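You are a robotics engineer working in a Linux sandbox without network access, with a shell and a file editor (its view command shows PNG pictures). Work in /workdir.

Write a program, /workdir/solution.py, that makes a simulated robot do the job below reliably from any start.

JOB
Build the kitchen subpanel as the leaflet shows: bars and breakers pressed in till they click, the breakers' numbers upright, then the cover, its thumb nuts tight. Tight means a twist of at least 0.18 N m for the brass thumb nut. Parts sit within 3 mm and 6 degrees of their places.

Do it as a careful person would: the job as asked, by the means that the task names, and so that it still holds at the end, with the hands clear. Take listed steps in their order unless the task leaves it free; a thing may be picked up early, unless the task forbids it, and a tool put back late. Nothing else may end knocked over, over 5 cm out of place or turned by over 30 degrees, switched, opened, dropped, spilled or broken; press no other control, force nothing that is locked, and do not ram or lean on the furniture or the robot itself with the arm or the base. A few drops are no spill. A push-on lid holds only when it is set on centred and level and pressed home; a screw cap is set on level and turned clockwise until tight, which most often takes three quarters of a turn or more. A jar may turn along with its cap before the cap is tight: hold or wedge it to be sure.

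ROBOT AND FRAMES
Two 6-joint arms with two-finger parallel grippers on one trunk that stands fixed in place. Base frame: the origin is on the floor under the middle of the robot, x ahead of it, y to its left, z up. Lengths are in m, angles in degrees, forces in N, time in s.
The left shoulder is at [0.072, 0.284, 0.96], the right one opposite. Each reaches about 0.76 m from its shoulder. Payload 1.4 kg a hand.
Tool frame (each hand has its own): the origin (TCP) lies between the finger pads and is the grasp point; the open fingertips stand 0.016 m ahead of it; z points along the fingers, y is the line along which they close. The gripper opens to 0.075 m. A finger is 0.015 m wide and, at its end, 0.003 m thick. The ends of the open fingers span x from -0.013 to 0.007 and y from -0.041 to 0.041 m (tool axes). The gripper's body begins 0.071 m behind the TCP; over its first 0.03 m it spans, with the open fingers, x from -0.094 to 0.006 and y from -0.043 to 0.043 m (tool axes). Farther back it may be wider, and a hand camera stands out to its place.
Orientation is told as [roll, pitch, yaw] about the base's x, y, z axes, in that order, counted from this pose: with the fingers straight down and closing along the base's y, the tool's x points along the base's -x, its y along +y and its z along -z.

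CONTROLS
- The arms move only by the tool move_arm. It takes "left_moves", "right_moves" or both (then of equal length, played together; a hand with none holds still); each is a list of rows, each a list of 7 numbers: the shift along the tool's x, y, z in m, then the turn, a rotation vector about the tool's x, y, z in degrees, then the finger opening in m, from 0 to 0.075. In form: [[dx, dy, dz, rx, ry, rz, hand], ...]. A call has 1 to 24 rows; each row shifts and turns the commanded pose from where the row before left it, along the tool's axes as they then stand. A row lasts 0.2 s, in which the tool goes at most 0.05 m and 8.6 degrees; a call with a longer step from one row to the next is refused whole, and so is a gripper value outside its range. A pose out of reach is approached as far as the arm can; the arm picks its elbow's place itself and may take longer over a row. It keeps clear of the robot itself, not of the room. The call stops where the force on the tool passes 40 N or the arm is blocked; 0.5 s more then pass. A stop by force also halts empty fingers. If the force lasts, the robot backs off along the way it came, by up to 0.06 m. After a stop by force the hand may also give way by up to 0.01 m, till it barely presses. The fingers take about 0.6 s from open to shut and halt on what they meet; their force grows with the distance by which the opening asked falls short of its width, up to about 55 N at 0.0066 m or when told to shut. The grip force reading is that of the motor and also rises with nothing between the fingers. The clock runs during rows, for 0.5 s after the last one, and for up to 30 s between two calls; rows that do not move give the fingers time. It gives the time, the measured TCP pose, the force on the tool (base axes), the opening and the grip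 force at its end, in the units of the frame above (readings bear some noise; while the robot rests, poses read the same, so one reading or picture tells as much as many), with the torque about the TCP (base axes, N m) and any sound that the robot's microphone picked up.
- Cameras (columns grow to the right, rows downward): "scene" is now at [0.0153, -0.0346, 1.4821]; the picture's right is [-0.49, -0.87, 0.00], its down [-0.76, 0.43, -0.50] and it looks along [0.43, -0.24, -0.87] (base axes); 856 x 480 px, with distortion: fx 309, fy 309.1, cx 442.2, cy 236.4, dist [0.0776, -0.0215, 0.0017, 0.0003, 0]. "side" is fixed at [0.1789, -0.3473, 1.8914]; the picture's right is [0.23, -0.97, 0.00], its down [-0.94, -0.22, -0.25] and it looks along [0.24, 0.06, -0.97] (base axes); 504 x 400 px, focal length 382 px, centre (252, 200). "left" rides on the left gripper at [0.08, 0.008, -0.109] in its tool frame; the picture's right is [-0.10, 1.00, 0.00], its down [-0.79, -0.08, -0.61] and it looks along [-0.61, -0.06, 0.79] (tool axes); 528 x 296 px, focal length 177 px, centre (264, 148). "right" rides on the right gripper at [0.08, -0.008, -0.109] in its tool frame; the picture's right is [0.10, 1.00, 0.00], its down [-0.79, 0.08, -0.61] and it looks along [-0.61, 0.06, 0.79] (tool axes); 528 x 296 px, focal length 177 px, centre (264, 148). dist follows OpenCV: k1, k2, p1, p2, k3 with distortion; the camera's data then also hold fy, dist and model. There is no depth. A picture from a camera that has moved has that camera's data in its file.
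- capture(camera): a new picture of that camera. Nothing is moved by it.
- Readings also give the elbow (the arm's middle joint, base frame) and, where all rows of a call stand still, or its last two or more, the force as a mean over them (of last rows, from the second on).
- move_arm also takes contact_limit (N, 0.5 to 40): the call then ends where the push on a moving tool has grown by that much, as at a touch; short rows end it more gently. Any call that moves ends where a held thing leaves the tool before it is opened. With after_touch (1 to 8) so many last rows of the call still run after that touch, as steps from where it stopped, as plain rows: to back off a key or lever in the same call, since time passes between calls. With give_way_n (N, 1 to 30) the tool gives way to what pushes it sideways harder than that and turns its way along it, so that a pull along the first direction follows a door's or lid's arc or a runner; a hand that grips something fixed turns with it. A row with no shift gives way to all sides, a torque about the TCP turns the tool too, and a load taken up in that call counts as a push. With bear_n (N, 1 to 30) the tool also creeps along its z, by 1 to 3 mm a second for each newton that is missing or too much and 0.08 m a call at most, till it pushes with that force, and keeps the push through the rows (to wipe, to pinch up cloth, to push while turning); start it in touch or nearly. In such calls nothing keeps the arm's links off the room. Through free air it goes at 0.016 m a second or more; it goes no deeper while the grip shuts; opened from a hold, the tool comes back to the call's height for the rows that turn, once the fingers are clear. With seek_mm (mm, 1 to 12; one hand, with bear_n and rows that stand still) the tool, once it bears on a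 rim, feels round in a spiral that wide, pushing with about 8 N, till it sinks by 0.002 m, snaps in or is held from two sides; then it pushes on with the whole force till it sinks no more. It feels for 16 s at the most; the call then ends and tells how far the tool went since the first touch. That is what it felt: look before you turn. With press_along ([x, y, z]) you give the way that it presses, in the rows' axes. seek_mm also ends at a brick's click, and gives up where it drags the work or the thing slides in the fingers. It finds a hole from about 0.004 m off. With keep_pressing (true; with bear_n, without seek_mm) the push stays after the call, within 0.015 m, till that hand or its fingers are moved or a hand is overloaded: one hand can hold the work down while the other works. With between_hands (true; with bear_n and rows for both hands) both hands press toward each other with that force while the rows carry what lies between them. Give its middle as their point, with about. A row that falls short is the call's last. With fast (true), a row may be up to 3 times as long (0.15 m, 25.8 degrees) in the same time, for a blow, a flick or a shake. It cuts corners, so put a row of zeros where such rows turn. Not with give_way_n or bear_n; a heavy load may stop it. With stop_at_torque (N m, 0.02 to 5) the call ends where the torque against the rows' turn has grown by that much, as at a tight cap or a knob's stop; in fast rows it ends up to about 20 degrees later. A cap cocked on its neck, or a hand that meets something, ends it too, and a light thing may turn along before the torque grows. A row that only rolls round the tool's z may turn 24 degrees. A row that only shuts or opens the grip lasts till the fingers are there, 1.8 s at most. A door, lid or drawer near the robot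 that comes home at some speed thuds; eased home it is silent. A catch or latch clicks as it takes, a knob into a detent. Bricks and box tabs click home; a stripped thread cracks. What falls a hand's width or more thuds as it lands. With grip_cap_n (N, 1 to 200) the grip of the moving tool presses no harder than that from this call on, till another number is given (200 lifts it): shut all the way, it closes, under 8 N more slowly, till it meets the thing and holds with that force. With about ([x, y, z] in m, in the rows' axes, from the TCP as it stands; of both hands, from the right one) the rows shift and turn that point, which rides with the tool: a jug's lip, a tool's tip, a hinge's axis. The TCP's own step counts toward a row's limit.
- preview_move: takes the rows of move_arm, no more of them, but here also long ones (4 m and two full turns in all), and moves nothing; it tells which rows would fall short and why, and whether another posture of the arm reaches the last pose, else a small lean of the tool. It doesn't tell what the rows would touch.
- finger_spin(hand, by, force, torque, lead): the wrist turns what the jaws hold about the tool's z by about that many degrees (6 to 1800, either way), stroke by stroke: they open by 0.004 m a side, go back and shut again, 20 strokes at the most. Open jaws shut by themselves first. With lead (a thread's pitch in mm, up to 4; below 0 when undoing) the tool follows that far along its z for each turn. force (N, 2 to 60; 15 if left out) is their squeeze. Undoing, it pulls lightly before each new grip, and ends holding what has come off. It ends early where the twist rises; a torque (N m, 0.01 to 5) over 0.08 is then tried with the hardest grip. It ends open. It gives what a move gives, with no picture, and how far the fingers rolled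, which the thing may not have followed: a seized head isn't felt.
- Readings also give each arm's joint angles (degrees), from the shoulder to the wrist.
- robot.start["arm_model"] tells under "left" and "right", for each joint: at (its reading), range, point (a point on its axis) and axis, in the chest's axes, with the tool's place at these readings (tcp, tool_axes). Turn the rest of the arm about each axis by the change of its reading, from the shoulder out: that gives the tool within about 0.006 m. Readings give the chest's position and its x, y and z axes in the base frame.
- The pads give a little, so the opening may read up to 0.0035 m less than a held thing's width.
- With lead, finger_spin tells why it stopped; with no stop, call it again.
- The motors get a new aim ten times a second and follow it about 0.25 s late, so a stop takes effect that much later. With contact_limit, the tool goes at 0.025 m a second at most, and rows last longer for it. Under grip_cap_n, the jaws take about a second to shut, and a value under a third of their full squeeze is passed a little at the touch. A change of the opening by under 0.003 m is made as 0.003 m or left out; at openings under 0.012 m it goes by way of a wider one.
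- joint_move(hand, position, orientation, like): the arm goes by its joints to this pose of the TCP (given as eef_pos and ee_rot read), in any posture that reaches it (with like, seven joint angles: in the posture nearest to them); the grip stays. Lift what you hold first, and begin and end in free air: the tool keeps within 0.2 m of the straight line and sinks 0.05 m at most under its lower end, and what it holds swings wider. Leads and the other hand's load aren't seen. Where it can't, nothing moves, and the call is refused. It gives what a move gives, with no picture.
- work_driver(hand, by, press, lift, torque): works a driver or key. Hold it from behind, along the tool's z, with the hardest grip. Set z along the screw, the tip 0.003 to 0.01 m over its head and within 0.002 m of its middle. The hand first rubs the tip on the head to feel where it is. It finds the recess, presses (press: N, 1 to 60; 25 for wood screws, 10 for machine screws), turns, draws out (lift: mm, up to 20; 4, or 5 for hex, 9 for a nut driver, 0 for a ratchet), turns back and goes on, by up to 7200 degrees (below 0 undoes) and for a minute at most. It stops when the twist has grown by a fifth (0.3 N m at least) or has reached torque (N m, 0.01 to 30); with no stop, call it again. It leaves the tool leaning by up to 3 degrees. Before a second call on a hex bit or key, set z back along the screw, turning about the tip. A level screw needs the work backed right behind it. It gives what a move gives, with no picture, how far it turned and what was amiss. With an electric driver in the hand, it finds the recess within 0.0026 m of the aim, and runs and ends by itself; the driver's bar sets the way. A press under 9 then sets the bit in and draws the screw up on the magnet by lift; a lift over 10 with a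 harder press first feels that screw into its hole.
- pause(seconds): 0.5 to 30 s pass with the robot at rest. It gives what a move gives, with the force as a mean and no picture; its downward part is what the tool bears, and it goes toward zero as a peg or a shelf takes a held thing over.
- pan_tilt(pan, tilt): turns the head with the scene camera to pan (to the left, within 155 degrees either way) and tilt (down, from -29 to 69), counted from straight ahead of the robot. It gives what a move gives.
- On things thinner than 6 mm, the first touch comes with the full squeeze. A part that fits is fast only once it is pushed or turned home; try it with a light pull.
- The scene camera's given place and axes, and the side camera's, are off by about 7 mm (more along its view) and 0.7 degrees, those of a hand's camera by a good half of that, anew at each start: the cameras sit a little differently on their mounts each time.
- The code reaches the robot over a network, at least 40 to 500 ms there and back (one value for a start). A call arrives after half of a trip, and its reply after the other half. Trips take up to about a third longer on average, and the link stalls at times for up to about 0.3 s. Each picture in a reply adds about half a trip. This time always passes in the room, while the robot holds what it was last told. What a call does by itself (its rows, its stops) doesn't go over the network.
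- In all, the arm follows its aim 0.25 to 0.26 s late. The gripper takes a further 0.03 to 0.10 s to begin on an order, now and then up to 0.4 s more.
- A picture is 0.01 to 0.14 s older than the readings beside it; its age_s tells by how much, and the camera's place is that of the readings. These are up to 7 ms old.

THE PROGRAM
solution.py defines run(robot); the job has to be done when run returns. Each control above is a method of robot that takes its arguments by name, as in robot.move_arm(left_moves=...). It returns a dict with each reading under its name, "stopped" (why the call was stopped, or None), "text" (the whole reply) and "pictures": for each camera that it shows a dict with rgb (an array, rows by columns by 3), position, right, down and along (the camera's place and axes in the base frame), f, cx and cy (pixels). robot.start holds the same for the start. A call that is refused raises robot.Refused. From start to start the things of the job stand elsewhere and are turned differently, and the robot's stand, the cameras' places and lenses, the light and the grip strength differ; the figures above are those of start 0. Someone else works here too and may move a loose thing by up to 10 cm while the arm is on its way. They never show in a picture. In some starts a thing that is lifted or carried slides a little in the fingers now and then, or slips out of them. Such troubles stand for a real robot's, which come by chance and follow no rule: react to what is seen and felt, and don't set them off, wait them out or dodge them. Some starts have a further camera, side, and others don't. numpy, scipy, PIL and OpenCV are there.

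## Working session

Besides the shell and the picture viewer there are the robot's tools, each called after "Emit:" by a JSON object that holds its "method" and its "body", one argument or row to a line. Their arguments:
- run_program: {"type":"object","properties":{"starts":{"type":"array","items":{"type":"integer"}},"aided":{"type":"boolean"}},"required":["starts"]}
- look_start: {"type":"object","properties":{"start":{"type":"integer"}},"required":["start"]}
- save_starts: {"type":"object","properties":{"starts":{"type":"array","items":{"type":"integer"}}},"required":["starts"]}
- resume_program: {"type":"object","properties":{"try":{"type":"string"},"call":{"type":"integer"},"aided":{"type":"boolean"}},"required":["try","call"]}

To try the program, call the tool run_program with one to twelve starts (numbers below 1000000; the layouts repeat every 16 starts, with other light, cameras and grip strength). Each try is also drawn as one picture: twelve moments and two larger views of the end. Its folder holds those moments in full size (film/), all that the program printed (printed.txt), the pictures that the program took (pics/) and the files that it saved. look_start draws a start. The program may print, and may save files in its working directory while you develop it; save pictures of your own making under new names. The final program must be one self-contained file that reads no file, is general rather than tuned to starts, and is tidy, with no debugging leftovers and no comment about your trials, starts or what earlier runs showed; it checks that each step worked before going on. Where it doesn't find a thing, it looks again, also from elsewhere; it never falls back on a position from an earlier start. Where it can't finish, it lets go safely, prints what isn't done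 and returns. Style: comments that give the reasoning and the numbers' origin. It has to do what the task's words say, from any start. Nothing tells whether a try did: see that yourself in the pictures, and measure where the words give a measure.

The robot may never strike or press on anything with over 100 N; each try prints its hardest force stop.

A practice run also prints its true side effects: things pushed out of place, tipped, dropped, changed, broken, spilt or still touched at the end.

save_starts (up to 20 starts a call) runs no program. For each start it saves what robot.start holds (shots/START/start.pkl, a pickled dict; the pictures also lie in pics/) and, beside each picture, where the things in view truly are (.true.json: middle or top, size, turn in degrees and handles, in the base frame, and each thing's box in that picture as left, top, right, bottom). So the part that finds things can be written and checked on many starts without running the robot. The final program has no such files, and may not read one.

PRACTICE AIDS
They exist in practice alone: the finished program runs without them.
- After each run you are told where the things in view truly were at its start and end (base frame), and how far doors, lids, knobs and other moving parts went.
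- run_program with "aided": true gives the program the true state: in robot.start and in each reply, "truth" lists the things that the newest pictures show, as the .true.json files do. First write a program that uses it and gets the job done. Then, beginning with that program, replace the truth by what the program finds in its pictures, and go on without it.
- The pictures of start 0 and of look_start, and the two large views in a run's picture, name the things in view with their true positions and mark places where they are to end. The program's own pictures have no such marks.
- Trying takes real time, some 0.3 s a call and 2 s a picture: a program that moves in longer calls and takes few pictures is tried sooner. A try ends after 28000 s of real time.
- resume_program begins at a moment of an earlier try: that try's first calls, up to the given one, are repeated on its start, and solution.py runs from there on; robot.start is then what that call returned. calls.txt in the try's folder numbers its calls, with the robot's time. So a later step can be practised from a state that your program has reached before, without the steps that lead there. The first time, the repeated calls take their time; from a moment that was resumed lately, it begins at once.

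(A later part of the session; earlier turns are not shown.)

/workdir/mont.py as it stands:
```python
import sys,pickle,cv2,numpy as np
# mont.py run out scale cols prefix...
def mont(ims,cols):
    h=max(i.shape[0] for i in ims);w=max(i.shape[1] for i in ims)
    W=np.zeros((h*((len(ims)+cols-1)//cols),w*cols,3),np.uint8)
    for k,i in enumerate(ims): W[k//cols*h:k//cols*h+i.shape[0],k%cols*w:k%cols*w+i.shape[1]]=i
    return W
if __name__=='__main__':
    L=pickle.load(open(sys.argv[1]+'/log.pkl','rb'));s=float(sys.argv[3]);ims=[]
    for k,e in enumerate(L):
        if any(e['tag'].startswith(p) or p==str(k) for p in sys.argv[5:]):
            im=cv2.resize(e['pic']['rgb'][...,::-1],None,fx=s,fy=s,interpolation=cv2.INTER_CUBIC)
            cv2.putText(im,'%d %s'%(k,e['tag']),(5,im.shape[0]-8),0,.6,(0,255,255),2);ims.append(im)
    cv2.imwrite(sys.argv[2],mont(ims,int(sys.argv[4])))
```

```bash
cd /workdir && cat src/shapes.py src/edges.py src/hand.py src/cam.py
```

```text
from cam import *

# Each paint's colour (RGB) on a top face and on a side face: medians over many pictures, scaled to one bench colour.
PAINT = dict(bench=((128, 107, 84), (70, 58, 45)), steel=((161, 159, 159), (82, 80, 79)), floor=((91, 90, 90), (45, 45, 45)),
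             black=((82, 78, 77), (32, 29, 28)), body=((90, 86, 84), (38, 34, 30)), hole=((50, 45, 38), (25, 22, 20)),
             red=((192, 82, 76), (84, 30, 24)), blue=((88, 120, 176), (36, 46, 68)), green=((104, 154, 106), (38, 59, 35)),
             white=((220, 213, 207), (99, 92, 84)), tin=((198, 194, 192), (105, 96, 87)), brass=((190, 151, 74), (74, 51, 21)),
             copper=((193, 115, 72), (58, 24, 11)), yellow=((227, 183, 58), (100, 80, 25)))
PAINTS = list(PAINT)
COLOURS = np.array(list(PAINT.values()), float)


def lit(paint, up):
    """The colour of a paint on faces whose normals point upward by so much."""
    return COLOURS[paint, 1] + (COLOURS[paint, 0] - COLOURS[paint, 1]) * np.maximum(up, 0)[:, None]


def block(paint, x, y, z, axis=-1):
    """A box by its spans in mm (one number: that far either way); with axis, the cylinder inside it."""
    spans = np.array([(-s, s) if np.isscalar(s) else sorted(s) for s in (x, y, z)]) / 1000
    return spans[:, 0], spans[:, 1], PAINTS.index(paint), axis


def disc(paint, x, y, r, z):
    return block(paint, (x - r, x + r), (y - r, y + r), z, 2)


def frame(paint, x, y, z, width):
    """Four blocks that make a rim with these outer spans."""
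    (x0, x1), (y0, y1) = [(-s, s) if np.isscalar(s) else sorted(s) for s in (x, y)]
    return [block(paint, (x0, x0 + width), (y0, y1), z), block(paint, (x1 - width, x1), (y0, y1), z),
            block(paint, (x0 + width, x1 - width), (y0, y0 + width), z),
            block(paint, (x0 + width, x1 - width), (y1 - width, y1), z)]


class Shape:
    """A rigid thing made of blocks, with points along the edges that a camera can see."""

    def __init__(self, blocks, step=0.003):
        self.lo, self.hi, self.paint, self.axis = (np.array(v) for v in zip(*blocks))
        self.low, self.high = self.lo.min(0), self.hi.max(0)
        points, tangents, across, owner = [], [], [], []
        for n, (lo, hi, _, axis) in enumerate(blocks):
            for k in range(3) if axis < 0 else [axis]:
                i, j = (k + 1) % 3, (k + 2) % 3
                I, J, K = np.eye(3)[[i, j, k]]
                if axis < 0:
                    count = int((hi[k] - lo[k]) / step + 0.25)
                    rows = [(a * I + b * J + (lo[k] + (hi[k] - lo[k]) * (m + 0.5) / count) * K, K, I)
                            for m in range(count) for a in (lo[i], hi[i]) for b in (lo[j], hi[j])]
                else:
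                    r, mid = (hi[i] - lo[i]) / 2, (lo + hi) / 2 * (1 - K)
                    turns = np.linspace(0, 2 * np.pi, max(8, int(2 * np.pi * r / step)), endpoint=False)
                    rows = [(mid + r * (np.cos(a) * I + np.sin(a) * J) + h * K, np.cos(a) * J - np.sin(a) * I, K)
                            for a in turns for h in ([lo[k], hi[k]] if hi[k] - lo[k] > 0.0012 else [hi[k]])]
                for p, t, u in rows:
                    points.append(p), tangents.append(t), across.append(u), owner.append(n)
        P, D, U = np.array(points), np.array(tangents), np.array(across)
        # An edge is real where the four quadrants around it are neither all filled nor one flat face of one paint.
        V = np.cross(D, U)
        q = np.array([self.paint_at(P + 4e-5 * (a * U + b * V)) for a, b in ((1, 1), (1, -1), (-1, -1), (-1, 1))])
        flat = ((q[0] == q[1]) & (q[2] == q[3])) | ((q[0] == q[3]) & (q[1] == q[2]))
        keep = ~flat & (q < 0).any(0)
        keep &= np.isin(np.arange(len(P)), np.unique(np.c_[P * 2000, np.abs(D) * 9].round(), axis=0, return_index=True)[1])
        self.points, self.tangents, self.owner = P[keep], D[keep], np.array(owner)[keep]

    def paint_at(self, P):
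        out = np.full(len(P), -1)
        for lo, hi, paint, axis in zip(self.lo, self.hi, self.paint, self.axis):
            u = np.abs(2 * P - lo - hi) / (hi - lo)
            inside = (u < 1).all(1)
            if axis >= 0:
                inside &= (u * u).sum(1) - u[:, axis] ** 2 < 1
            out[inside] = paint
        return out

    def edges(self, eye):
        """Edge points with their directions, and the outlines of upright cylinders as seen from eye."""
        P, D, owner = [self.points], [self.tangents], [self.owner]
        for n in np.nonzero((self.axis == 2) & (self.hi[:, 2] - self.lo[:, 2] > 0.004))[0]:
            lo, hi = self.lo[n], self.hi[n]
            mid, r = (lo + hi) / 2, (hi[0] - lo[0]) / 2
            d = eye[:2] - mid[:2]
            half = np.arccos(min(1.0, r / np.linalg.norm(d)))
            for a in np.arctan2(d[1], d[0]) + np.array([-half, half]):
                z = np.arange(lo[2] + 0.002, hi[2] - 0.001, 0.002)
                P.append(np.c_[np.tile(mid[:2] + r * np.array([np.cos(a), np.sin(a)]), (len(z), 1)), z])
                D.append(np.tile([0.0, 0, 1], (len(z), 1))), owner.append(np.full(len(z), n))
        return np.concatenate(P), np.concatenate(D), np.concatenate(owner)

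    def cast(self, origin, rays):
        """Per ray: the distance to the first block, its paint and the normal there."""
        dist, paint, normal = np.full(len(rays), np.inf), np.full(len(rays), -1), np.zeros(rays.shape)
        w = 1 / np.where(np.abs(rays) < 1e-9, 1e-9, rays)
        a, b = (self.low - origin) * w, (self.high - origin) * w
        near = np.nonzero(np.maximum(np.minimum(a, b).max(1), 0) < np.maximum(a, b).min(1))[0]
        if not len(near):
            return dist, paint, normal
        d, w = rays[near], w[near]
        a, b = (self.lo - origin)[:, None] * w, (self.hi - origin)[:, None] * w
        enter, leave = np.minimum(a, b), np.maximum(a, b)
        for n in np.nonzero(self.axis >= 0)[0]:
            ij = [k for k in range(3) if k != self.axis[n]]
            o, r = (origin - (self.lo[n] + self.hi[n]) / 2)[ij], (self.hi[n] - self.lo[n])[ij[0]] / 2
            A, B = (d[:, ij] ** 2).sum(1) + 1e-12, d[:, ij] @ o
            root = B * B - A * (o @ o - r * r)
            s = np.where(root > 0, np.sqrt(np.abs(root)), -1.0)
            enter[n][:, ij], leave[n][:, ij] = ((-B - s) / A)[:, None], ((-B + s) / A)[:, None]
        t = np.maximum(np.maximum(enter[..., 0], enter[..., 1]), enter[..., 2])
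        t[(t > np.minimum(np.minimum(leave[..., 0], leave[..., 1]), leave[..., 2])) | (t < 0)] = np.inf
        first, rows = t.argmin(0), np.arange(len(near))
        face = enter[first, rows].argmax(1)
        dist[near], paint[near] = t[first, rows], self.paint[first]
        normal[near, face] = -np.sign(d[rows, face])
        return dist, paint, normal


def cast(origin, rays, things, bench):
    """Casts rays into (shape, pose) pairs on the bench: distance, paint, upward part of the normal, index of the thing."""
    dist = np.where(rays[:, 2] < 0, (bench - 0.002 - origin[2]) / np.minimum(rays[:, 2], -1e-9), 9.0)
    paint, up, which = np.zeros(len(rays), int), np.ones(len(rays)), np.full(len(rays), -1)
    for k, (shape, T) in enumerate(things):
        t, p, n = shape.cast((origin - T[:3, 3]) @ T[:3, :3], rays @ T[:3, :3])
        hit = t < dist
        dist[hit], paint[hit], up[hit], which[hit] = t[hit], p[hit], n[hit] @ T[2, :3], k
    return dist, paint, up, which
from shapes import *


def sample(image, uv):
    """Bilinear samples of an image at pixel positions."""
    flat = np.asarray(uv, np.float32).reshape(-1, 2)
    padded = np.zeros(((len(flat) // 1024 + 1) * 1024, 2), np.float32)
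    padded[:len(flat)] = flat
    out = cv2.remap(image, padded.reshape(-1, 1024, 2), None, cv2.INTER_LINEAR, borderMode=cv2.BORDER_REPLICATE)
    return out.reshape(len(padded), -1)[:len(flat)].reshape(uv.shape[:-1] + image.shape[2:])


class Edges:
    """The visible edge points of some of the things in a picture, and how they move with the poses."""

    def __init__(self, cam, things, tracked, bench):
        eye, found = cam.T[:3, 3], []
        for k in tracked:
            shape, T = things[k]
            P, D, owner = shape.edges(apply(inv(T), eye))
            found.append((P, apply(T, P), D @ T[:3, :3].T, np.full(len(P), k), owner))
        P, X, D, which, owner = (np.concatenate(v) for v in zip(*found))
        Q = apply(inv(cam.T), X)
        uv = cam.pixels(Q)
        t = cam.project(X + 0.001 * D) - uv
        length = np.linalg.norm(t, axis=1) + 1e-9
        ok = (Q[:, 2] > 0.03) & (uv > 3).all(1) & (uv < (cam.w - 4, cam.h - 4)).all(1)
        ok &= length > 0.3 * 0.001 * cam.f[0] / np.maximum(Q[:, 2], 0.03)
        ok[ok] = sample(cam.hidden, uv[ok]) == 0
        rays = X[ok] - eye
        reach = np.linalg.norm(rays, axis=1)
        ok[ok] = cast(eye, rays / reach[:, None], things, bench)[0] > reach - 0.0008
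        self.cam, self.things = cam, things
        self.P, self.Q, self.uv, self.which, self.owner = P[ok], Q[ok], uv[ok], which[ok], owner[ok]
        self.tangent = t[ok] / length[ok, None]
        self.normal = self.tangent[:, ::-1] * (-1, 1)
        self.count = len(self.uv)
        if self.count:
            sides, paints = [], []
            for s in (-0.6, 0.6):
                _, paint, up, _ = cast(eye, cam.rays(self.uv + s * self.normal), things, bench)
                sides.append(lit(paint, up)), paints.append(paint)
            self.paints, self.sides = np.array(paints).T, np.stack(sides, 1)
            # Light changes a face's brightness by a third or so, its hue hardly: trust the hue part of a contrast more.
            contrast = sides[1] - sides[0]
            grey = contrast.mean(1, keepdims=True)
            doubt = 0.3 * np.hypot(sides[0].mean(1), sides[1].mean(1))[:, None]
            trust = grey ** 2 / (grey ** 2 + doubt ** 2)
            expected = 2.5 * (contrast - grey) + grey * trust
            size = np.linalg.norm(expected, axis=1, keepdims=True) + 1e-6
            self.expected, self.sure = expected / size, (size ** 2 / (size ** 2 + 15 ** 2))[:, 0]

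    def slopes(self, moved):
        """Pixels across each edge per twist: six columns for the camera, then six for each moved thing."""
        g = np.stack([((self.cam.pixels(self.Q + 1e-5 * e) - self.uv) * self.normal).sum(1) / 1e-5 for e in np.eye(3)], 1)
        columns = [-g, -np.cross(self.Q, g)]
        for k in moved:
            h = g @ (self.cam.T[:3, :3].T @ self.things[k][1][:3, :3]) * (self.which == k)[:, None]
            columns += [h, np.cross(self.P, h)]
        return np.concatenate(columns, 1)

    def responses(self, reach):
        """How much the picture looks like each edge at half-pixel steps across it."""
        s = np.arange(-2 * reach - 2, 2 * reach + 3) / 2
        at = self.uv[:, None] + s[:, None] * self.normal[:, None]
        lines = [sample(self.cam.image, at + k * self.tangent[:, None]) for k in (-1.2, 0, 1.2)]
        profile = sum(lines) / 3
        g = (profile[:, 3:-1] - profile[:, 1:-3]) * 0.6 + (profile[:, 4:] - profile[:, :-4]) * 0.2
        lengthwise = np.linalg.norm((lines[2] - lines[0])[:, 2:-2], axis=2) / 2.4
        g = 2 * g - g.mean(2, keepdims=True)
        size = np.linalg.norm(g, axis=2)
        signed = np.maximum((g * self.expected[:, None]).sum(2), 0)
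        strength = self.sure[:, None] * signed + (1 - self.sure[:, None]) * 0.7 * size
        strength *= size ** 2 / (size ** 2 + 3 * lengthwise ** 2 + 1)
        outside = (at < 0).any(2) | (at > (self.cam.w - 1, self.cam.h - 1)).any(2) | (sample(self.cam.hidden, at) > 0)
        strength[outside[:, 2:-2]] = 0
        return strength

    def peaks(self, reach):
        """Per edge: the offset (pixels) of the best nearby response, and a weight from 0 to 1 for its clearness."""
        r = self.responses(reach + 1)
        mid = r[:, 1:-1]
        s = (np.arange(mid.shape[1]) - (mid.shape[1] - 1) / 2) / 2
        score = np.where((mid >= r[:, :-2]) & (mid > r[:, 2:]), mid / (mid + 12) * np.exp(-0.5 * (s / (0.6 * reach)) ** 2), 0)
        k, rows = score.argmax(1), np.arange(self.count)
        a, b, c = r[rows, k], r[rows, k + 1], r[rows, k + 2]
        offset = s[k] + 0.25 * (a - c) / np.minimum(a - 2 * b + c, -1e-6)
        good = score[rows, k] > 0
        return np.where(good, offset, 0), good * b * b / (b * b + 8 ** 2)


def search(table, slopes, mean, root, rng):
    """The twist mean + root @ z, z standard normal, that puts the edges on the best responses."""
    table = table / (table + 10)
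    peak = np.maximum(table - cv2.blur(table, (13, 1)), 0)
    gain = 1 / np.sqrt(len(table)) * 6
    A, b, rows = (2 * slopes @ root).T.astype(np.float32), 2 * slopes @ mean + (table.shape[1] - 1) / 2, np.arange(len(table))
    pixels = np.sqrt((A ** 2).mean(1)) / 2 + 1e-6
    # Directions that move the edges alike are mixed, so that the steps stay even in the picture.
    spread, axes = np.linalg.eigh(A @ A.T / 4 / len(table))
    z = np.r_[np.zeros((1, len(pixels))), rng.normal(size=(3000, len(pixels)))]
    for blur in (3.0, 2.2, 1.6, 1.2, 0.8, 0.6, 0.4):
        smooth = np.pad(cv2.GaussianBlur(peak, (0, 1), blur * 1.5) * (1 + blur), ((0, 0), (1, 1)))
        cells = np.clip(z.astype(np.float32) @ A + (b + 1.5).astype(np.float32), 0, smooth.shape[1] - 1).astype(np.int32)
        score = gain * smooth.ravel()[cells + rows * smooth.shape[1]].sum(1) - 0.5 * (z * z).sum(1)
        best = z[np.argsort(-score)[:60]]
        steps = rng.normal(size=(1200, len(pixels))) * np.minimum(0.4 * blur / np.sqrt(np.abs(spread) + 1e-9), 0.3) @ axes.T
        z = np.r_[best, np.tile(best, (20, 1)) + steps]
    return mean + root @ best[0]


class Fit:
    """Moves the camera and the moved things (indices) till the tracked things' edges lie on the picture's.

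    root: the prior's spread; the twists of camera and things are root @ z with z standard normal."""

    def __init__(self, cam, things, tracked, moved, root, bench, wide=True):
        rng = np.random.default_rng(0)
        start, self.things = (cam.T, list(things)), list(things)
        self.x, self.count, self.share = np.zeros(len(root)), 0, np.zeros(len(things))
        self.spread = root @ root.T
        for stage, reach in enumerate(([None, None] if wide else [3]) + [2, 2, 1.5]):
            e = Edges(cam, self.things, tracked, bench)
            if e.count < 8:
                break
            J = e.slopes(moved)
            if reach is None:
                some = rng.permutation(e.count)[:500]
                width = int(np.clip(3 * np.percentile(np.linalg.norm(J @ root, axis=1), 80), 3, 30))
                if stage == 1 and np.abs(J @ self.x).max() < 4:
                    continue
                self.x = self.x + search(e.responses(width)[some].astype(np.float32), J[some], -self.x, root, rng)
            else:
                offset, clear = e.peaks(reach)
                A, b, x = J @ root, offset + J @ self.x, self.x
                for scale in (0.5 * reach, 0.35 * reach, 0.3 * reach):
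                    miss = b - J @ x
                    w = clear / (1 + (miss / scale) ** 2) ** 2
                    # Neighbouring points share their errors: count each as good to one pixel only.
                    H = A.T @ (A * w[:, None]) + np.eye(A.shape[1])
                    x = root @ np.linalg.solve(H, A.T @ (w * b))
                self.x, self.spread, self.count, self.edges = x, root @ np.linalg.solve(H, root.T), e.count, e
                self.miss, self.weight = b - J @ x, w
                hit = clear * (np.abs(self.miss) < 1)
                self.share = np.bincount(e.which, hit, len(things)) / np.maximum(np.bincount(e.which, minlength=len(things)), 1)
            cam.T = start[0] @ twist(self.x[:6])
            for n, k in enumerate(moved):
                self.things[k] = (things[k][0], things[k][1] @ twist(self.x[6 * n + 6:6 * n + 12]))
from edges import *

# A finger from tip to root: z, its x span and its thickness (tool axes, m), measured in pictures of the gripper.
FINGER = np.array([(16, -6, 5.5, 2.6), (5, -15.5, 6, 4.4), (-10, -29, 6, 7.8), (-25, -42, 6, 12.8), (-45, -62, 6, 22),
                   (-58, -80, 6, 29), (-72, -94, 6, 29)]) / 1000
# A finger's outline as its own camera sees it: up the inner edge, over the tip, down the outer edge (x, y from the pad, z).
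OUTLINE = np.array([(-42.2, 1.8, -25), (-28.7, 0.8, -10), (-15.4, 0, 5), (-5.8, 0, 15), (4.4, 0.2, 16), (5.5, 2.5, 15.5),
                    (5.6, 4.3, 6), (4.6, 7.3, -8), (5.8, 12.6, -25)]) / 1000


def mount(hand):
    """The hand camera's nominal pose in the tool frame."""
    s = 1 if hand == "right" else -1
    u, _, v = np.linalg.svd([[0.0975 * s, -0.787, -0.6093], [0.9952, 0.077 * s, 0.0597 * s], [0, -0.612, 0.7908]])
    return pose((0.08, -0.008 * s, -0.109), u @ v)


def hide_gripper(cam, to_tool, width):
    """Marks the pixels that the gripper covers in its own camera's picture."""
    mask, back = np.zeros((cam.h, cam.w), np.uint8), inv(to_tool)
    solids = [[(x, y, z) for x in (-0.094, 0.006) for y in (-0.045, 0.045) for z in (-0.068, -0.1)],
              [(x, y, z) for x in (-0.094, 0.006) for y in (-width / 2 - 0.029, 0.047 - width / 2) for z in (-0.058, -0.072)]]
    for side in (-1, 1):
        rings = [[(x, side * (width / 2 + y), z) for x in (x0, x1) for y in (0, thick)] for z, x0, x1, thick in FINGER]
        solids += [a + b for a, b in zip(rings, rings[1:])]
    for corners in solids:
        cv2.fillConvexPoly(mask, cv2.convexHull(cam.pixels(apply(back, corners)).round().astype(np.int32)), 1)
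    mask[235:] = 1
    cam.hidden = cv2.dilate(mask, np.ones((5, 5), np.uint8)).astype(np.float32)


def true_mount(hand, cams, width):
    """The camera's true pose in the tool frame. The fingers are what stays put and dark over its pictures."""
    grey = np.sort([cam.rgb.mean(2, dtype=np.float32) for cam in cams], 0)[len(cams) // 2:].mean(0)
    along = np.array([np.linspace(a, b, 11) for a, b in zip(OUTLINE, OUTLINE[1:])]) + (0, width / 2, 0)
    P, ahead = along[:, 1::2].reshape(-1, 3), along[:, 2::2].reshape(-1, 3)
    P, tangent = np.r_[P, P * (1, -1, 1)], np.r_[ahead - P, (P - ahead) * (1, -1, 1)] * 0.01
    nominal, x, spread = mount(hand), np.zeros(6), np.array([0.004] * 3 + [0.003] * 3)

    def pixels(points, x):
        return cams[0].pixels(apply(inv(nominal @ twist(x)), points))

    normal = (pixels(P + tangent, x) - pixels(P, x))[:, ::-1] * (1, -1)
    normal /= np.linalg.norm(normal, axis=1, keepdims=True)
    # First the best of all shifts up to 13 mm, on a blurred picture; then least squares on the sharp one.
    shifts = np.stack(np.meshgrid(*[np.arange(-9, 10) * 0.0015] * 3), -1).reshape(-1, 1, 3)
    uv, soft = cams[0].pixels(apply(inv(nominal), P) - shifts), cv2.GaussianBlur(np.log(grey + 20), (0, 0), 1.2)
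    x[:3] = shifts[np.tanh(3 * (sample(soft, uv + 1.5 * normal) - sample(soft, uv - 1.5 * normal))).sum(1).argmax(), 0]
    for reach in (3, 2, 2, 2):
        uv, s = pixels(P, x), np.arange(-reach, reach + 0.1, 0.25)
        at = uv[:, None] + s[:, None] * normal[:, None]
        rise = sample(grey, at + 0.7 * normal[:, None]) - sample(grey, at - 0.7 * normal[:, None])
        top = np.maximum(rise - 0.5 * rise.max(1, keepdims=True), 0)
        miss = (top * s).sum(1) / (top.sum(1) + 1e-9)
        w = np.clip(rise.max(1) / 20, 0, 1) ** 2 / (0.5 ** 2 + miss ** 2)
        J = np.array([((pixels(P, x + 1e-5 * e) - uv) * normal).sum(1) / 1e-5 for e in np.eye(6)]).T
        x += np.linalg.solve(J.T @ (J * w[:, None]) + np.diag(spread ** -2), J.T @ (w * miss) - x / spread ** 2)
    return nominal @ twist(x)
from kin import *


class Camera:
    """A new picture from the named camera, with its lens and its pose T (camera to base)."""

    def __init__(self, robot, name):
        picture = robot.capture(camera=name)["pictures"][name]
        self.name, self.rgb = name, picture["rgb"]
        u, _, v = np.linalg.svd(np.c_[picture["right"], picture["down"], picture["along"]])
        self.T = pose(picture["position"], u @ v)
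        self.f = np.array([picture["f"], picture.get("fy", picture["f"])], float)
        self.c = np.array([picture["cx"], picture["cy"]], float) - 0.5
        self.dist = np.array(picture.get("dist", np.zeros(5)), float)
        self.h, self.w = self.rgb.shape[:2]
        self.image = self.rgb.astype(np.float32)
        self.hidden, self.bench = np.zeros((self.h, self.w), np.float32), None

    def pixels(self, Q):
        """Pixels of points given in the camera's own frame."""
        z = np.maximum(Q[..., 2], 1e-3)
        x, y = Q[..., 0] / z, Q[..., 1] / z
        if self.dist.any():
            k1, k2, p1, p2, k3 = self.dist.tolist()
            r2 = np.minimum(x * x + y * y, 3.5)
            g = 1 + r2 * (k1 + r2 * (k2 + r2 * k3))
            x, y = x * g + 2 * p1 * x * y + p2 * (r2 + 2 * x * x), y * g + 2 * p2 * x * y + p1 * (r2 + 2 * y * y)
        return np.stack([x * float(self.f[0]) + float(self.c[0]), y * float(self.f[1]) + float(self.c[1])], -1)

    def project(self, P):
        return self.pixels(apply(inv(self.T), P))

    def rays(self, uv):
        """Directions in the base frame through pixels."""
        uv = np.asarray(uv, float)
        xy = (uv - self.c) / self.f
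        if self.dist.any():
            xy = cv2.undistortPoints(xy.reshape(-1, 1, 2), np.eye(3), self.dist).reshape(uv.shape)
        return np.concatenate([xy, np.ones(uv.shape[:-1] + (1,))], -1) @ self.T[:3, :3].T

    def on_plane(self, uv, z):
        d = self.rays(uv)
        return self.T[:3, 3] + d * ((z - self.T[2, 3]) / np.minimum(d[..., 2], -1e-3))[..., None]
```

```bash
cd /workdir && cat src/colours.py src/devlog.py src/tap.py mm.py tr.py tplan.py
```

```text
from grips import *

def tints(rgb):
    """Brightness and two tints, as logarithms; the offset keeps the grain of dark pixels down."""
    return np.log(np.asarray(rgb, np.float32) + 6) @ np.array([[1 / 3, 1, 0], [1 / 3, -1, 1], [1 / 3, 0, -1]], np.float32)


def bench_colour(pixels):
    """The bench's colour among pixels of it and of parts: in any light it is the warmest that covers much."""
    if len(pixels) < 300:
        return COLOURS[0, 0]
    warmth = tints(pixels) @ (0, 1, 1)
    return np.median(pixels[np.abs(warmth - np.percentile(warmth, 75, method="lower")) < 0.13], 0)


def weigh_colours(cam, bench):
    """Gives the camera its odds: per pixel, for each paint on top and on a side, from -1 (surely not) to 1 (just so)."""
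    seen = tints(cv2.GaussianBlur(cam.image, (0, 0), 0.6)) - tints(bench) + tints(COLOURS[0, 0])

    def likeness(colour, brightness, grain, fading):
        # Shade and glare change the brightness and how strong a tint is, but hardly which it is.
        mean = tints(colour)
        tint = mean * (0, 1, 1)
        spread = np.diag([brightness] + [grain + 0.05 * np.linalg.norm(tint)] * 2) ** 2 + fading ** 2 * np.outer(tint, tint)
        z = (seen - mean) @ np.linalg.cholesky(np.linalg.inv(spread)).astype(np.float32)
        q = 1 / (1 + np.einsum("...k,...k", z, z) / 5)
        return (q * q) * (q * q) / np.float32(np.linalg.det(spread) ** 0.5)

    likes = np.stack([likeness(*args) for top, side in COLOURS for args in ((top, 0.25, 0.025, 0.2), (side, 0.35, 0.05, 0.25))], -1)
    likes[..., 0] = likeness(COLOURS[0, 0], 0.3, 0.015, 0.08)
    # Brass that mirrors a lamp is too bright for the camera, and pales.
    likes[..., 2 * PAINTS.index("brass")] += likeness((260, 255, 175), 0.2, 0.05, 0.4)
    usual = 0.4 * likes[..., :1] + 0.6 * likes.mean(2, keepdims=True)
    cam.odds = (likes - usual) / (likes + usual)


def cover_up(mask, cam, solids):
    """Marks the pixels that the solids, given as (blocks, pose), cover."""
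    corners = np.indices((2, 2, 2)).reshape(3, -1).T
    for blocks, T in solids:
        for lo, hi, *_ in blocks:
            # Long blocks go in pieces, since the lens bends their outline and a part of them may lie behind the camera.
            cuts = ((hi - lo) / 0.16).astype(int) + 1
            cells = np.indices(cuts).reshape(3, -1).T[:, None] + corners
            Q = apply(inv(cam.T) @ T, lo + cells * (hi - lo) / cuts)
            for uv in cam.pixels(Q[Q[..., 2].max(1) > 0.02]).clip(-8000, 8000):
                cv2.fillConvexPoly(mask, cv2.convexHull((uv * 4).astype(np.int32)), 1, shift=2)
    return mask


class Look:
    """What a shape looks like from each of 218 directions: points spread evenly over its outline, with their paints.

    The first MARKS of them lie on its telltale paint."""
    MARKS, POINTS = 32, 112

    def __init__(self, shape, paint):
        self.shape, self.paint = shape, PAINTS.index(paint)
        self.middle, self.radius = (shape.low + shape.high) / 2, np.linalg.norm(shape.high - shape.low) / 2
        self.points, self.paints = np.zeros((343, self.POINTS, 3), np.float32), np.zeros((343, self.POINTS), int)
        self.areas, self.normals = np.zeros((343, self.POINTS), np.float32), np.zeros_like(self.points)
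        n = np.arange(2500)
        spiral = self.radius * np.sqrt(n / len(n))[:, None] * np.c_[np.cos(2.39996 * n), np.sin(2.39996 * n)]
        for k, cell in enumerate(np.indices((7, 7, 7)).reshape(3, -1).T - 3):
            if np.abs(cell).max() == 3:
                eye = self.middle + cell / np.linalg.norm(cell)
                rays = self.middle + spiral @ scipy.linalg.null_space(cell[None]).T - eye
                dist, paints, normals = shape.cast(eye, rays)
                for marks, span in ((True, slice(self.MARKS)), (False, slice(self.MARKS, None))):
                    hits = np.nonzero(np.isfinite(dist) & ((paints == self.paint) == marks))[0]
                    if len(hits):
                        some = hits[np.linspace(0, len(hits) - 1, len(self.paints[k, span])).astype(int)]
                        self.points[k, span], self.paints[k, span] = eye + rays[some] * dist[some, None], paints[some]
                        self.normals[k, span] = normals[some]
                        self.areas[k, span] = np.pi * self.radius ** 2 * len(hits) / len(n) / len(some)

    def direction(self, eyes):
        v = eyes - self.middle
        return ((3 * v / np.abs(v).max(-1, keepdims=True)).round().astype(int) + 3) @ (49, 7, 1)

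    def score(self, cams, poses):
        """Per pose: how much of the pictures bears it out, less what speaks against it, and how much of it is in view."""
        scores, shown = np.zeros(len(poses)), np.zeros(len(poses))
        for cam in cams:
            T = (inv(cam.T) @ poses).astype(np.float32)
            mid = apply(T, self.middle[None])[:, 0]
            near = np.nonzero((mid[:, 2] > 0.03) & (np.abs(cam.pixels(mid) - cam.c) < cam.c + 20).all(1))[0]
            k = self.direction(inv(T[near])[:, :3, 3])
            u, v = np.moveaxis((cam.pixels(apply(T[near], self.points[k])) + 0.5).astype(np.int32), -1, 0)
            u, v = u.clip(0, cam.w - 1), v.clip(0, cam.h - 1)
            # Near pictures count for more than far ones, and the telltale paint for three times its area.
            weights = self.areas[k] * cam.free[v, u] * (cam.f[0] / np.linalg.norm(mid[near], axis=1))[:, None]
            weights[:, :self.MARKS] *= 3
            side = (self.normals[k] @ poses[near, 2, :3, None].astype(np.float32))[..., 0] < 0.5
            scores[near] += (weights * cam.odds[v, u, 2 * self.paints[k] + side]).sum(1)
            shown[near] += weights.sum(1)
        return scores, shown

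    def seeds(self, cams, rests, count, rng):
        """Resting poses that put a point of the telltale paint on a pixel that looks like it."""
        masks = [cv2.morphologyEx((cam.odds[..., 2 * self.paint] * cam.free > 0.4).astype(np.uint8), cv2.MORPH_OPEN, np.ones((2, 2)))
                 for cam in cams]
        shares, found = np.sqrt([mask.sum() for mask in masks]), [np.zeros((0, 4, 4))]
        for cam, mask, share in zip(cams, masks, shares):
            if share:
                n = int(count * share / shares.sum()) + 1
                uv = rng.choice(np.argwhere(mask)[:, ::-1], n)
                T = pose((0, 0, BENCH), rot(2, rng.uniform(-np.pi, np.pi, n))) @ rng.choice(rests, n)
                k = self.direction(self.middle - (cam.rays(uv)[:, None] @ T[:, :3, :3])[:, 0])
                P = apply(T, self.points[k, rng.integers(self.MARKS, size=n)][:, None])[:, 0]
                found.append(pose(cam.on_plane(uv, P[:, 2]) - P) @ T)
        return np.concatenate(found)

    def climb(self, cams, poses, rng, keep=6):
        """Takes the best few poses that are well apart to the nearest summits. Returns poses, scores and agreements."""
        scores, best = self.score(cams, poses)[0], []
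        while len(best) < keep and np.isfinite(scores.max()):
            best.append(poses[scores.argmax()])
            scores[(np.abs(poses - best[-1])[:, :3] < (0.5, 0.5, 0.5, self.radius / 2)).all((1, 2))] = -np.inf
        best = np.array(best)
        for step in self.radius * np.array([0.16, 0.12, 0.08, 0.05, 0.03, 0.015]):
            moves = rng.normal(size=(len(best), 40, 3)) * step * (np.arange(40) > 0)[:, None]
            mid = apply(best, self.middle[None])
            tried = pose(mid + moves * (1, 1, 0), rot(2, 1.5 * moves[..., 2] / self.radius)) @ pose(-mid) @ best[:, None]
            scores = self.score(cams, tried.reshape(-1, 4, 4))[0].reshape(len(best), -1)
            best = tried[np.arange(len(best)), scores.argmax(1)]
        scores, shown = self.score(cams, best)
        order = np.argsort(-scores)
        return best[order], scores[order], (scores / (shown + 1e-9))[order]


TELLTALE = {"cover": "yellow", "green breaker": "green", "red breaker": "red", "blue breaker": "blue", "white breaker": "white",
            "ground bar": "brass", "neutral bar": "tin", "thumb nut": "brass"}


@functools.cache
def look_of(name):
    return Look(KINDS[name].shape, TELLTALE[name])
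"""Development only: notes and marked-up pictures."""
from colours import *
import os
class D: robot=None;n=0;f=None
def six(T): return np.r_[T[:3,3]*1e3,np.degrees(logm(T[:3,:3]))]
def fmt(v,n=1): return '['+' '.join('%.*f'%(n,x) for x in np.ravel(v))+']'
def note(*a,loud=False):
    s='%d t%.0f '%(D.robot.n,D.robot.last['t']) if D.robot else ''
    s+=' '.join(map(str,a))
    if D.robot is None or loud: print(s,flush=True)
    if D.robot:
        D.f=D.f or open('notes.txt','w');D.f.write(s+'\n');D.f.flush()
def show(cell,cam,poses=(),thing=None,arm=None):
    if D.robot is None: return
    shapes=[(BOX,cell.box)]+[(t.shape,t.T) for t in cell.things if t.T is not None and t is not thing]+[(thing.shape,T) for T in poses]
    e=Edges(cam,shapes,range(len(shapes)),BENCH)
    im=cv2.resize(cam.rgb[:240,:,::-1] if cam.name!='scene' else cam.rgb[...,::-1],None,fx=2,fy=2,interpolation=cv2.INTER_CUBIC);im=(255*(im/255.)**.7).astype('uint8')
    for u,w in zip(e.uv,e.which): cv2.circle(im,tuple(((u+.5)*16-4).round().astype(int)),5,(255,0,255) if w>=len(shapes)-len(poses) else (0,255,0),-1,cv2.LINE_AA,3)
    cv2.putText(im,str(D.robot.n),(5,im.shape[0]-8),0,.7,(0,255,255),2)
    os.makedirs('m',exist_ok=True);cv2.imwrite('m/%d.jpg'%D.robot.n,im)
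def save(C,name):
    import pickle
    r=C.robot;C.robot=None
    for a in C.arms: a.robot=None
    os.makedirs('c',exist_ok=True);pickle.dump(C,open('c/%d.cell'%r.n,'wb'));note('saved',name)
    C.robot=r
    for a in C.arms: a.robot=r
def restore(robot,run,n):
    import pickle
    C=pickle.load(open('/workdir/runs/%s/c/%d.cell'%(run,n),'rb'));C.robot=robot;robot.n=n
    for a in C.arms: a.robot=robot
    return C
def restof(k,T): return 'USSEEX'[int(np.argmax(k.rests[:,2,:3]@T[2,:3]))]
def desc(t,steps):
    k=t.kind;o=restof(k,t.T)+fmt(t.middle[:2]*1e3,0)
    for a,g,A,B in steps:
        lean=lambda T:np.degrees(np.arccos(-(T@k.tools[g])[2,2]))
        o+='-%s%s%.0f/%.0f-%s'%(a.hand[0],'xyz'[np.abs(k.tools[g][:3,1]).argmax()],lean(A),lean(B),restof(k,B))
    return o
"""Development only: records calls and pictures."""
import pickle,zlib,time
import numpy as np
class Tap:
    def __init__(s,r):
        s.r=r;s.start=r.start;s.Refused=r.Refused;s.last=r.start;s.f=open('log.pk','wb');s.tag='';s.n=0;s.t0=time.time()
    def note(s,**kw):
        pickle.dump(dict(kw,n=s.n),s.f);s.f.flush()
    def __getattr__(s,name):
        def call(**kw):
            r=getattr(s.r,name)(**kw);s.n+=1
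            if name=='capture':
                s.note(call=name,cam=kw['camera'],tag=s.tag,pic=r['pictures'][kw['camera']],truth=r.get('truth'),last=s.slim)
            else:
                s.slim={k:v for k,v in r.items() if k not in('pictures','truth')};s.last=r
                s.note(call=name,tag=s.tag,kw=kw,r=s.slim)
            return r
        return call
import sys,cv2,glob
from mont import mont
# mm.py run cols scale n...
run=sorted(glob.glob('runs/%s*'%sys.argv[1]))[0];s=float(sys.argv[3])
ims=[cv2.resize(cv2.imread('%s/m/%s.jpg'%(run,n)),None,fx=s,fy=s,interpolation=cv2.INTER_AREA) for n in sys.argv[4:]]
cv2.imwrite('v/a.png',mont(ims,int(sys.argv[2])))
import sys;sys.path[:0]=['/workdir/src','/workdir']
import dev
from devlog import *
def trace(run):
    cmd={};out=[]
    for e in dev.tape(run):
        if e['call']!='move_arm': continue
        r=e['r'];h='left' if 'left_moves' in e['kw'] else 'right';M=np.array(e['kw'][h+'_moves']);T=tool_pose(r,h)
        if h not in cmd or r['stopped']: cmd[h]=T
        else:
            for m in M: cmd[h]=cmd[h]@pose(m[:3],expm(rad(m[3:6])))
        out.append((e['n'],h,len(M),inverse(h,cmd[h])[0],inverse(h,T)[0],cmd[h],T,r))
    return out
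if __name__=='__main__':
    last={}
    for n,h,k,c,q,C,T,r in trace(sys.argv[1]):
        if int(sys.argv[2])<=n<=int(sys.argv[3]) and h in last:
            print(n,h[0],k,'dcmd',fmt(np.degrees(c-last[h][0]),2),'dq',fmt(np.degrees(q-last[h][1]),2),'lag',fmt(np.degrees(c-q),2),'dp',fmt((T-last[h][2])[:3,3]*1e3),'q',fmt(np.degrees(q),0) if k>6 else '')
        last[h]=(c,q,T)
def jac(h,q):
    F=chain(h,q);p=F[-1][:3,3];ax=[F[k][:3,a] for k,a in enumerate((2,1,1,1,0,2))]
    return np.array([np.r_[np.cross(a,p-F[k][:3,3]),a] for k,a in enumerate(ax)]).T
def taus(R): return np.array([jac(r[1],r[4]).T@np.r_[r[7][r[1]+'_ft_force'],r[7][r[1]+'_torque']] for r in R])
import sys,time,os;os.environ['OPENBLAS_NUM_THREADS']='1';sys.path[:0]=['/workdir/src']
import dev,pickle
from lab import *
def restof(k,T): return 'USSEEX'[int(np.argmax(k.rests[:,2,:3]@T[2,:3]))]
def desc(t,steps):
    k=t.kind;o=restof(k,t.T)
    for a,g,A,B in steps:
        lean=lambda T:np.degrees(np.arccos(-(T@k.tools[g])[2,2]))
        o+='-%s%s%.0f/%.0f-%s'%(a.hand[0],'xyz'[np.abs(k.tools[g][:3,1]).argmax()],lean(A),lean(B),restof(k,B))
    return o
if __name__=='__main__':
 for s in map(int,sys.argv[1:]):
    C=pickle.load(open(f'data/{s}.det','rb'));t0=time.time();out=[];n=0
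    for a in C.arms: a.bias[:]=0;a.fix=np.eye(4)
    for name,S in LEAFLET:
        S=C.box@S;G,fees=goals_for(name,S)
        cand=[t for t in C.things if t.name==name and not t.home and t.T is not None]
        if not cand: continue
        res=[plan(C,t,G,fees) for t in cand];i=int(np.argmin([r[0] for r in res]));t=cand[i];c,steps=res[i]
        if steps is None:
            m=apply(inv(C.box)@t.T,t.kind.middle);far=min(np.linalg.norm(t.T[:2,3]-b[:2]) for b in BASE.values())
            free=plan(C,t,G,fees,[u for u in C.things if not u.home])[0]
            out.append('NONE %s %s at %s r%.2f free %.1f'%(name,restof(t.kind,t.T),fmt(m[:2]*1e3,0),far,free))
        else:
            n+=len(steps)
            if c-1.5*len(steps)>3.5 or len(steps)>3: out.append('%s %.1f %s'%(name,c,desc(t,steps)))
        t.T,t.home=S,True
    print(s,'%.0fs'%(time.time()-t0),n,out,flush=True)
```

```bash
cd /workdir && cat runs/022_start1/notes.txt | cut -c1-200 | head -70; ls runs/022_start1/m | sort -n | tr '\n' ' '
```

```text
56 t131 plan ground bar 4.8 E[351 -545]-rx70/25-U
56 t131 saved ground bar
60 t138 examine ground bar [1.41] [2026] [0.58] 0 [-2 0 -2 0 -1 0]
60 t138 close  0 0.00 [0.0 0.0 0.0] [-0.1 1.5 -0.1]
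66 t146 gripped [0.8 -1.1 0.5 0.4 0.3 -0.1] w 13.3 of 14.0, open 34
70 t153 align [1.8 -2.3 -2.4 -0.1 0.4 0.1] held 0.92 [1.3 -0.1 0.5 -0.1 0.9 0.1] 1301 0.73 [0.5 1.6 0.7]
74 t157 align [-1.1 1.5 0.6 -0.6 0.8 -0.7] held 0.92 [-0.0 0.1 -0.0 -0.0 0.4 0.1] 1293 0.74 [-0.6 0.0 -0.4]
78 t161 align [-0.6 0.0 2.7 -1.7 0.6 -0.1] held 0.92 [-0.1 -0.1 0.2 -0.0 0.3 0.1] 1295 0.72 [0.9 0.1 -0.5]
81 t165 down [8.1 5.9 11.7 0.7 -1.3 0.2]
84 t167 align [-0.5 -0.7 -1.3 -1.0 -0.0 -0.2] held 0.92 [-0.3 0.1 -0.2 0.0 0.5 -0.1] 1259 0.72 [-1.1 0.1 0.6]
87 t170 down [-2.2 -1.8 7.6 -0.7 0.3 -0.0]
91 t174 align [-0.5 -0.1 1.3 0.9 0.4 -0.4] held 0.92 [0.1 -0.1 0.4 -0.0 -0.5 0.1] 1275 0.73 [0.3 0.2 -0.3]
94 t177 down [-1.7 -3.1 9.2 -0.4 0.5 -0.5]
99 t182 align [-0.3 0.4 3.3 0.4 0.4 0.3] held 0.91 [0.1 0.0 0.4 -0.0 -0.4 0.1] 1287 0.73 [0.5 -0.2 -0.1]
102 t186 down [0.4 1.4 7.8 0.3 -0.0 -0.0]
107 t190 align [-0.8 -0.7 -1.2 -1.0 -0.1 -0.5] held 0.92 [-0.3 0.1 -0.5 0.0 0.9 -0.0] 1274 0.73 [-0.3 -0.0 0.3]
110 t194 down [-1.2 2.1 7.1 -0.0 -0.0 0.5]
116 t202 seated [4.2 1.1 2.6 1.4 -3.6 2.3] 0.87 cost 1.1 lean 41
121 t209 press 2 [0.4 2.1 2.1] [0.1 -0.0 3.9] None 30 mm
122 t210 press 5 [-0.4 2.5 0.9] [-1.4 -0.7 6.7] None 52 mm
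123 t212 press 8 [-0.5 2.7 0.0] [-1.1 -1.3 10.4] None 73 mm
124 t214 press 12 [-1.9 2.8 -2.1] [-6.7 -5.0 13.6] snap 99 mm
126 t216 ground bar True
126 t216 plan neutral bar 5.6 S[346 83]-lz40/50-E-lx50/40-U-lx10/10-U
126 t216 saved neutral bar
130 t228 examine neutral bar [0.94 0.94 0.94 0.94] [1429] [0.77 0.77 0.77 0.77] 2 [0 0 -1 -0 0 -0]
130 t228 close located 730 0.57 [0.8 2.3 -3.7] [-0.8 -0.4 -0.4]
135 t235 gripped [1.4 0.3 0.7 0.6 -0.5 -0.2] w 23.2 of 23.0, open 43
136 t236 ine 208, in install
    put_down(cell, arm, goal)
    ~~~~~~~~^^^^^^^^^^^^^^^^^
  File "/workdir/src/work.py", line 111, in put_down
    carry(cell, arm, up(T, 0.02), 0.004)
    ~~~~~^^^^^^^^^^^^^^^^^^^^^^^^^^^^^^^
  File "/workdir/src/work.py", line 87, in carry
    cell.travel(arm, arm.solve(T @ cell.grasp)[0])
    ~~~~~~~~~~~^^^^^^^^^^^^^^^^^^^^^^^^^^^^^^^^^^^
  File "/workdir/src/cell.py", line 65, in travel
    raise Setback("no clear way for the arm")
arm.Setback: no clear way for the arm

60.jpg 70.jpg 74.jpg 78.jpg 84.jpg 91.jpg 99.jpg 107.jpg 116.jpg 130.jpg 
```

```bash
cd /workdir && python mm.py 022 2 0.9 78 99 107 116 && python tr.py 022_start1 76 112 | cut -c1-220
```

```text
76 r 2 dcmd [-0.00 0.00 -0.00 0.00 0.00 0.83] dq [-0.00 0.00 -0.26 0.09 0.03 0.61] lag [0.05 -0.32 -1.48 -0.36 1.45 -0.05] dp [0.3 0.3 1.3] q 
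77 r 2 dcmd [0.00 0.00 -0.01 1.00 0.01 -0.95] dq [-0.08 0.00 -0.30 0.93 -0.10 -0.15] lag [0.12 -0.32 -1.19 -0.29 1.55 -0.85] dp [-1.3 -1.6 0.1] q 
79 r 3 dcmd [-0.81 0.59 3.61 -5.21 2.10 -0.08] dq [-0.47 0.15 2.30 -4.63 1.65 -0.06] lag [-0.22 0.12 0.11 -0.87 2.00 -0.86] dp [5.4 1.0 -5.2] q 
80 r 3 dcmd [0.35 0.53 -1.07 1.33 -1.41 0.50] dq [0.21 0.04 -0.12 0.13 -0.06 0.13] lag [-0.08 0.61 -0.84 0.32 0.64 -0.48] dp [-1.1 1.9 -0.1] q 
81 r 1 dcmd [0.16 -1.36 -0.68 -0.78 1.13 -0.19] dq [0.07 0.75 -2.22 1.01 0.19 -0.12] lag [0.01 -1.50 0.69 -1.46 1.59 -0.56] dp [3.3 2.4 4.1] q 
82 r 1 dcmd [-0.61 -2.24 1.58 1.51 -0.40 0.34] dq [-0.34 -0.92 1.75 0.62 -0.26 0.21] lag [-0.25 -2.82 0.52 -0.58 1.45 -0.43] dp [-4.9 -6.1 -2.4] q 
83 r 2 dcmd [0.00 0.00 -0.01 0.67 -0.48 -0.57] dq [-0.04 -0.60 0.86 0.09 -0.49 -0.08] lag [-0.22 -2.21 -0.36 -0.00 1.46 -0.92] dp [-1.4 -2.2 0.2] q 
85 r 2 dcmd [-0.23 2.15 1.18 -2.23 1.78 0.62] dq [-0.19 0.12 0.54 -0.84 0.65 0.13] lag [-0.25 -0.18 0.28 -1.39 2.58 -0.44] dp [0.1 -0.3 -2.1] q 
86 r 3 dcmd [0.24 -0.43 0.48 1.89 -1.99 0.06] dq [0.06 -0.31 0.63 -0.31 -0.29 0.12] lag [-0.08 -0.30 0.13 0.81 0.89 -0.50] dp [-0.8 -0.3 -0.5] q 
87 r 1 dcmd [0.01 -1.62 -0.10 -1.11 0.91 -0.19] dq [-0.02 -0.05 -0.62 1.11 0.10 -0.02] lag [-0.04 -1.88 0.65 -1.41 1.70 -0.66] dp [-0.9 -0.3 2.5] q 
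88 r 1 dcmd [-0.30 0.93 -1.69 1.46 1.09 -0.42] dq [-0.13 0.03 -0.59 0.70 0.44 -0.13] lag [-0.22 -0.98 -0.45 -0.65 2.36 -0.96] dp [0.2 -0.2 2.7] q 
89 r 2 dcmd [-0.00 -0.00 0.01 -1.03 0.16 0.58] dq [-0.03 -0.18 1.35 -2.00 0.43 0.25] lag [-0.19 -0.80 -1.78 0.33 2.09 -0.63] dp [0.8 1.1 -2.3] q 
90 r 2 dcmd [0.00 0.00 -0.00 0.00 0.00 -1.60] dq [0.01 0.08 -0.35 0.41 0.06 -1.01] lag [-0.20 -0.89 -1.43 -0.09 2.03 -1.22] dp [0.5 0.2 0.8] q 
92 r 2 dcmd [0.82 1.40 -1.09 -0.48 -1.42 1.21] dq [0.39 0.22 -0.55 -0.37 -0.64 0.28] lag [0.23 0.29 -1.98 -0.20 1.24 -0.28] dp [1.7 3.3 0.6] q 
93 r 3 dcmd [-0.27 -0.67 1.29 1.24 -0.62 -0.30] dq [-0.06 -0.17 0.21 1.06 -0.72 0.02] lag [0.03 -0.21 -0.90 -0.02 1.34 -0.61] dp [-2.7 -3.5 -2.3] q 
94 r 1 dcmd [-0.12 -1.48 -0.52 0.26 0.50 -0.26] dq [-0.20 -0.31 0.33 0.14 0.16 0.02] lag [0.11 -1.39 -1.76 0.10 1.68 -0.89] dp [-0.3 -1.9 1.2] q 
95 r 1 dcmd [0.35 1.04 -1.31 0.73 0.85 0.62] dq [0.26 0.19 -2.42 1.72 0.18 0.27] lag [0.19 -0.54 -0.65 -0.90 2.35 -0.54] dp [2.2 4.2 9.8] q 
96 r 2 dcmd [0.04 1.23 -0.13 -1.05 0.51 0.24] dq [-0.03 0.28 0.70 -1.89 0.61 0.17] lag [0.26 0.41 -1.47 -0.06 2.25 -0.48] dp [1.8 1.9 -3.1] q 
97 r 2 dcmd [0.00 0.01 -0.02 1.47 0.02 -0.78] dq [0.12 0.30 -0.16 1.38 0.13 -0.40] lag [0.15 0.12 -1.32 0.03 2.14 -0.86] dp [-5.1 -0.1 -4.1] q 
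98 r 2 dcmd [-0.00 0.00 -0.00 -0.80 -1.07 0.85] dq [0.01 0.06 -0.10 -0.30 -0.42 0.34] lag [0.13 0.06 -1.23 -0.47 1.50 -0.35] dp [1.5 -0.4 -0.2] q 
100 r 3 dcmd [0.32 0.89 2.20 -2.57 -0.62 -0.91] dq [0.18 0.16 1.02 -1.55 -0.45 -0.48] lag [0.27 0.79 -0.05 -1.50 1.33 -0.78] dp [0.5 0.8 -5.7] q 
101 r 3 dcmd [-0.11 0.06 -0.37 2.13 -0.69 0.42] dq [-0.02 -0.03 0.01 0.05 -0.08 0.05] lag [0.18 0.89 -0.44 0.57 0.73 -0.41] dp [0.0 -0.4 0.0] q 
102 r 1 dcmd [-0.07 -1.38 -0.64 -0.79 1.11 -0.26] dq [-0.09 -0.13 0.12 -0.13 0.18 -0.01] lag [0.20 -0.36 -1.20 -0.09 1.66 -0.66] dp [0.5 -0.4 1.1] q 
103 r 1 dcmd [-0.09 -1.66 0.67 0.80 -0.40 0.49] dq [0.10 -0.79 1.13 -0.27 -0.18 0.07] lag [0.01 -1.23 -1.66 0.98 1.44 -0.24] dp [-2.0 0.0 1.6] q 
104 r 2 dcmd [0.00 0.00 -0.00 0.00 -0.18 -1.21] dq [-0.04 0.23 -0.67 0.98 -0.10 -0.41] lag [0.05 -1.46 -0.99 0.00 1.36 -1.05] dp [-0.4 -0.9 0.0] q 
105 r 2 dcmd [-0.00 -0.00 0.00 -0.51 -0.13 0.96] dq [-0.01 -0.28 0.74 -0.86 -0.06 0.16] lag [0.06 -1.18 -1.73 0.36 1.28 -0.25] dp [0.5 -0.1 -0.2] q 
106 r 2 dcmd [-0.00 -0.00 0.00 -0.44 -0.00 -0.01] dq [-0.02 0.01 0.01 -0.05 -0.08 0.12] lag [0.08 -1.19 -1.73 -0.04 1.36 -0.38] dp [0.2 -0.3 -0.2] q 
108 r 2 dcmd [-0.65 2.92 -0.47 -1.13 1.85 0.48] dq [-0.37 0.70 -0.21 -1.24 1.29 0.47] lag [-0.20 1.03 -1.99 0.07 1.92 -0.37] dp [2.7 0.3 -2.1] q 
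109 r 4 dcmd [0.35 -0.27 1.32 0.99 -1.51 0.10] dq [0.14 0.10 -0.38 0.46 -0.13 0.17] lag [0.01 0.66 -0.29 0.60 0.54 -0.44] dp [-0.8 1.0 0.2] q 
110 r 1 dcmd [0.09 -1.21 -1.11 -0.35 1.09 -0.14] dq [0.11 0.10 -0.55 0.95 0.16 0.14] lag [-0.01 -0.65 -0.85 -0.70 1.47 -0.73] dp [-1.9 1.1 0.9] q 
111 r 1 dcmd [-0.52 -1.46 0.12 1.55 -0.26 -0.50] dq [-0.32 -0.11 -0.13 0.42 -0.22 -0.14] lag [-0.21 -2.01 -0.59 0.43 1.44 -1.08] dp [1.4 -3.7 0.9] q 
112 r 1 dcmd [0.00 0.00 0.00 0.00 0.00 0.00] dq [0.01 -0.58 0.24 -0.16 -0.04 -0.11] lag [-0.22 -1.42 -0.83 0.59 1.48 -0.97] dp [1.2 0.4 4.8] q 
```

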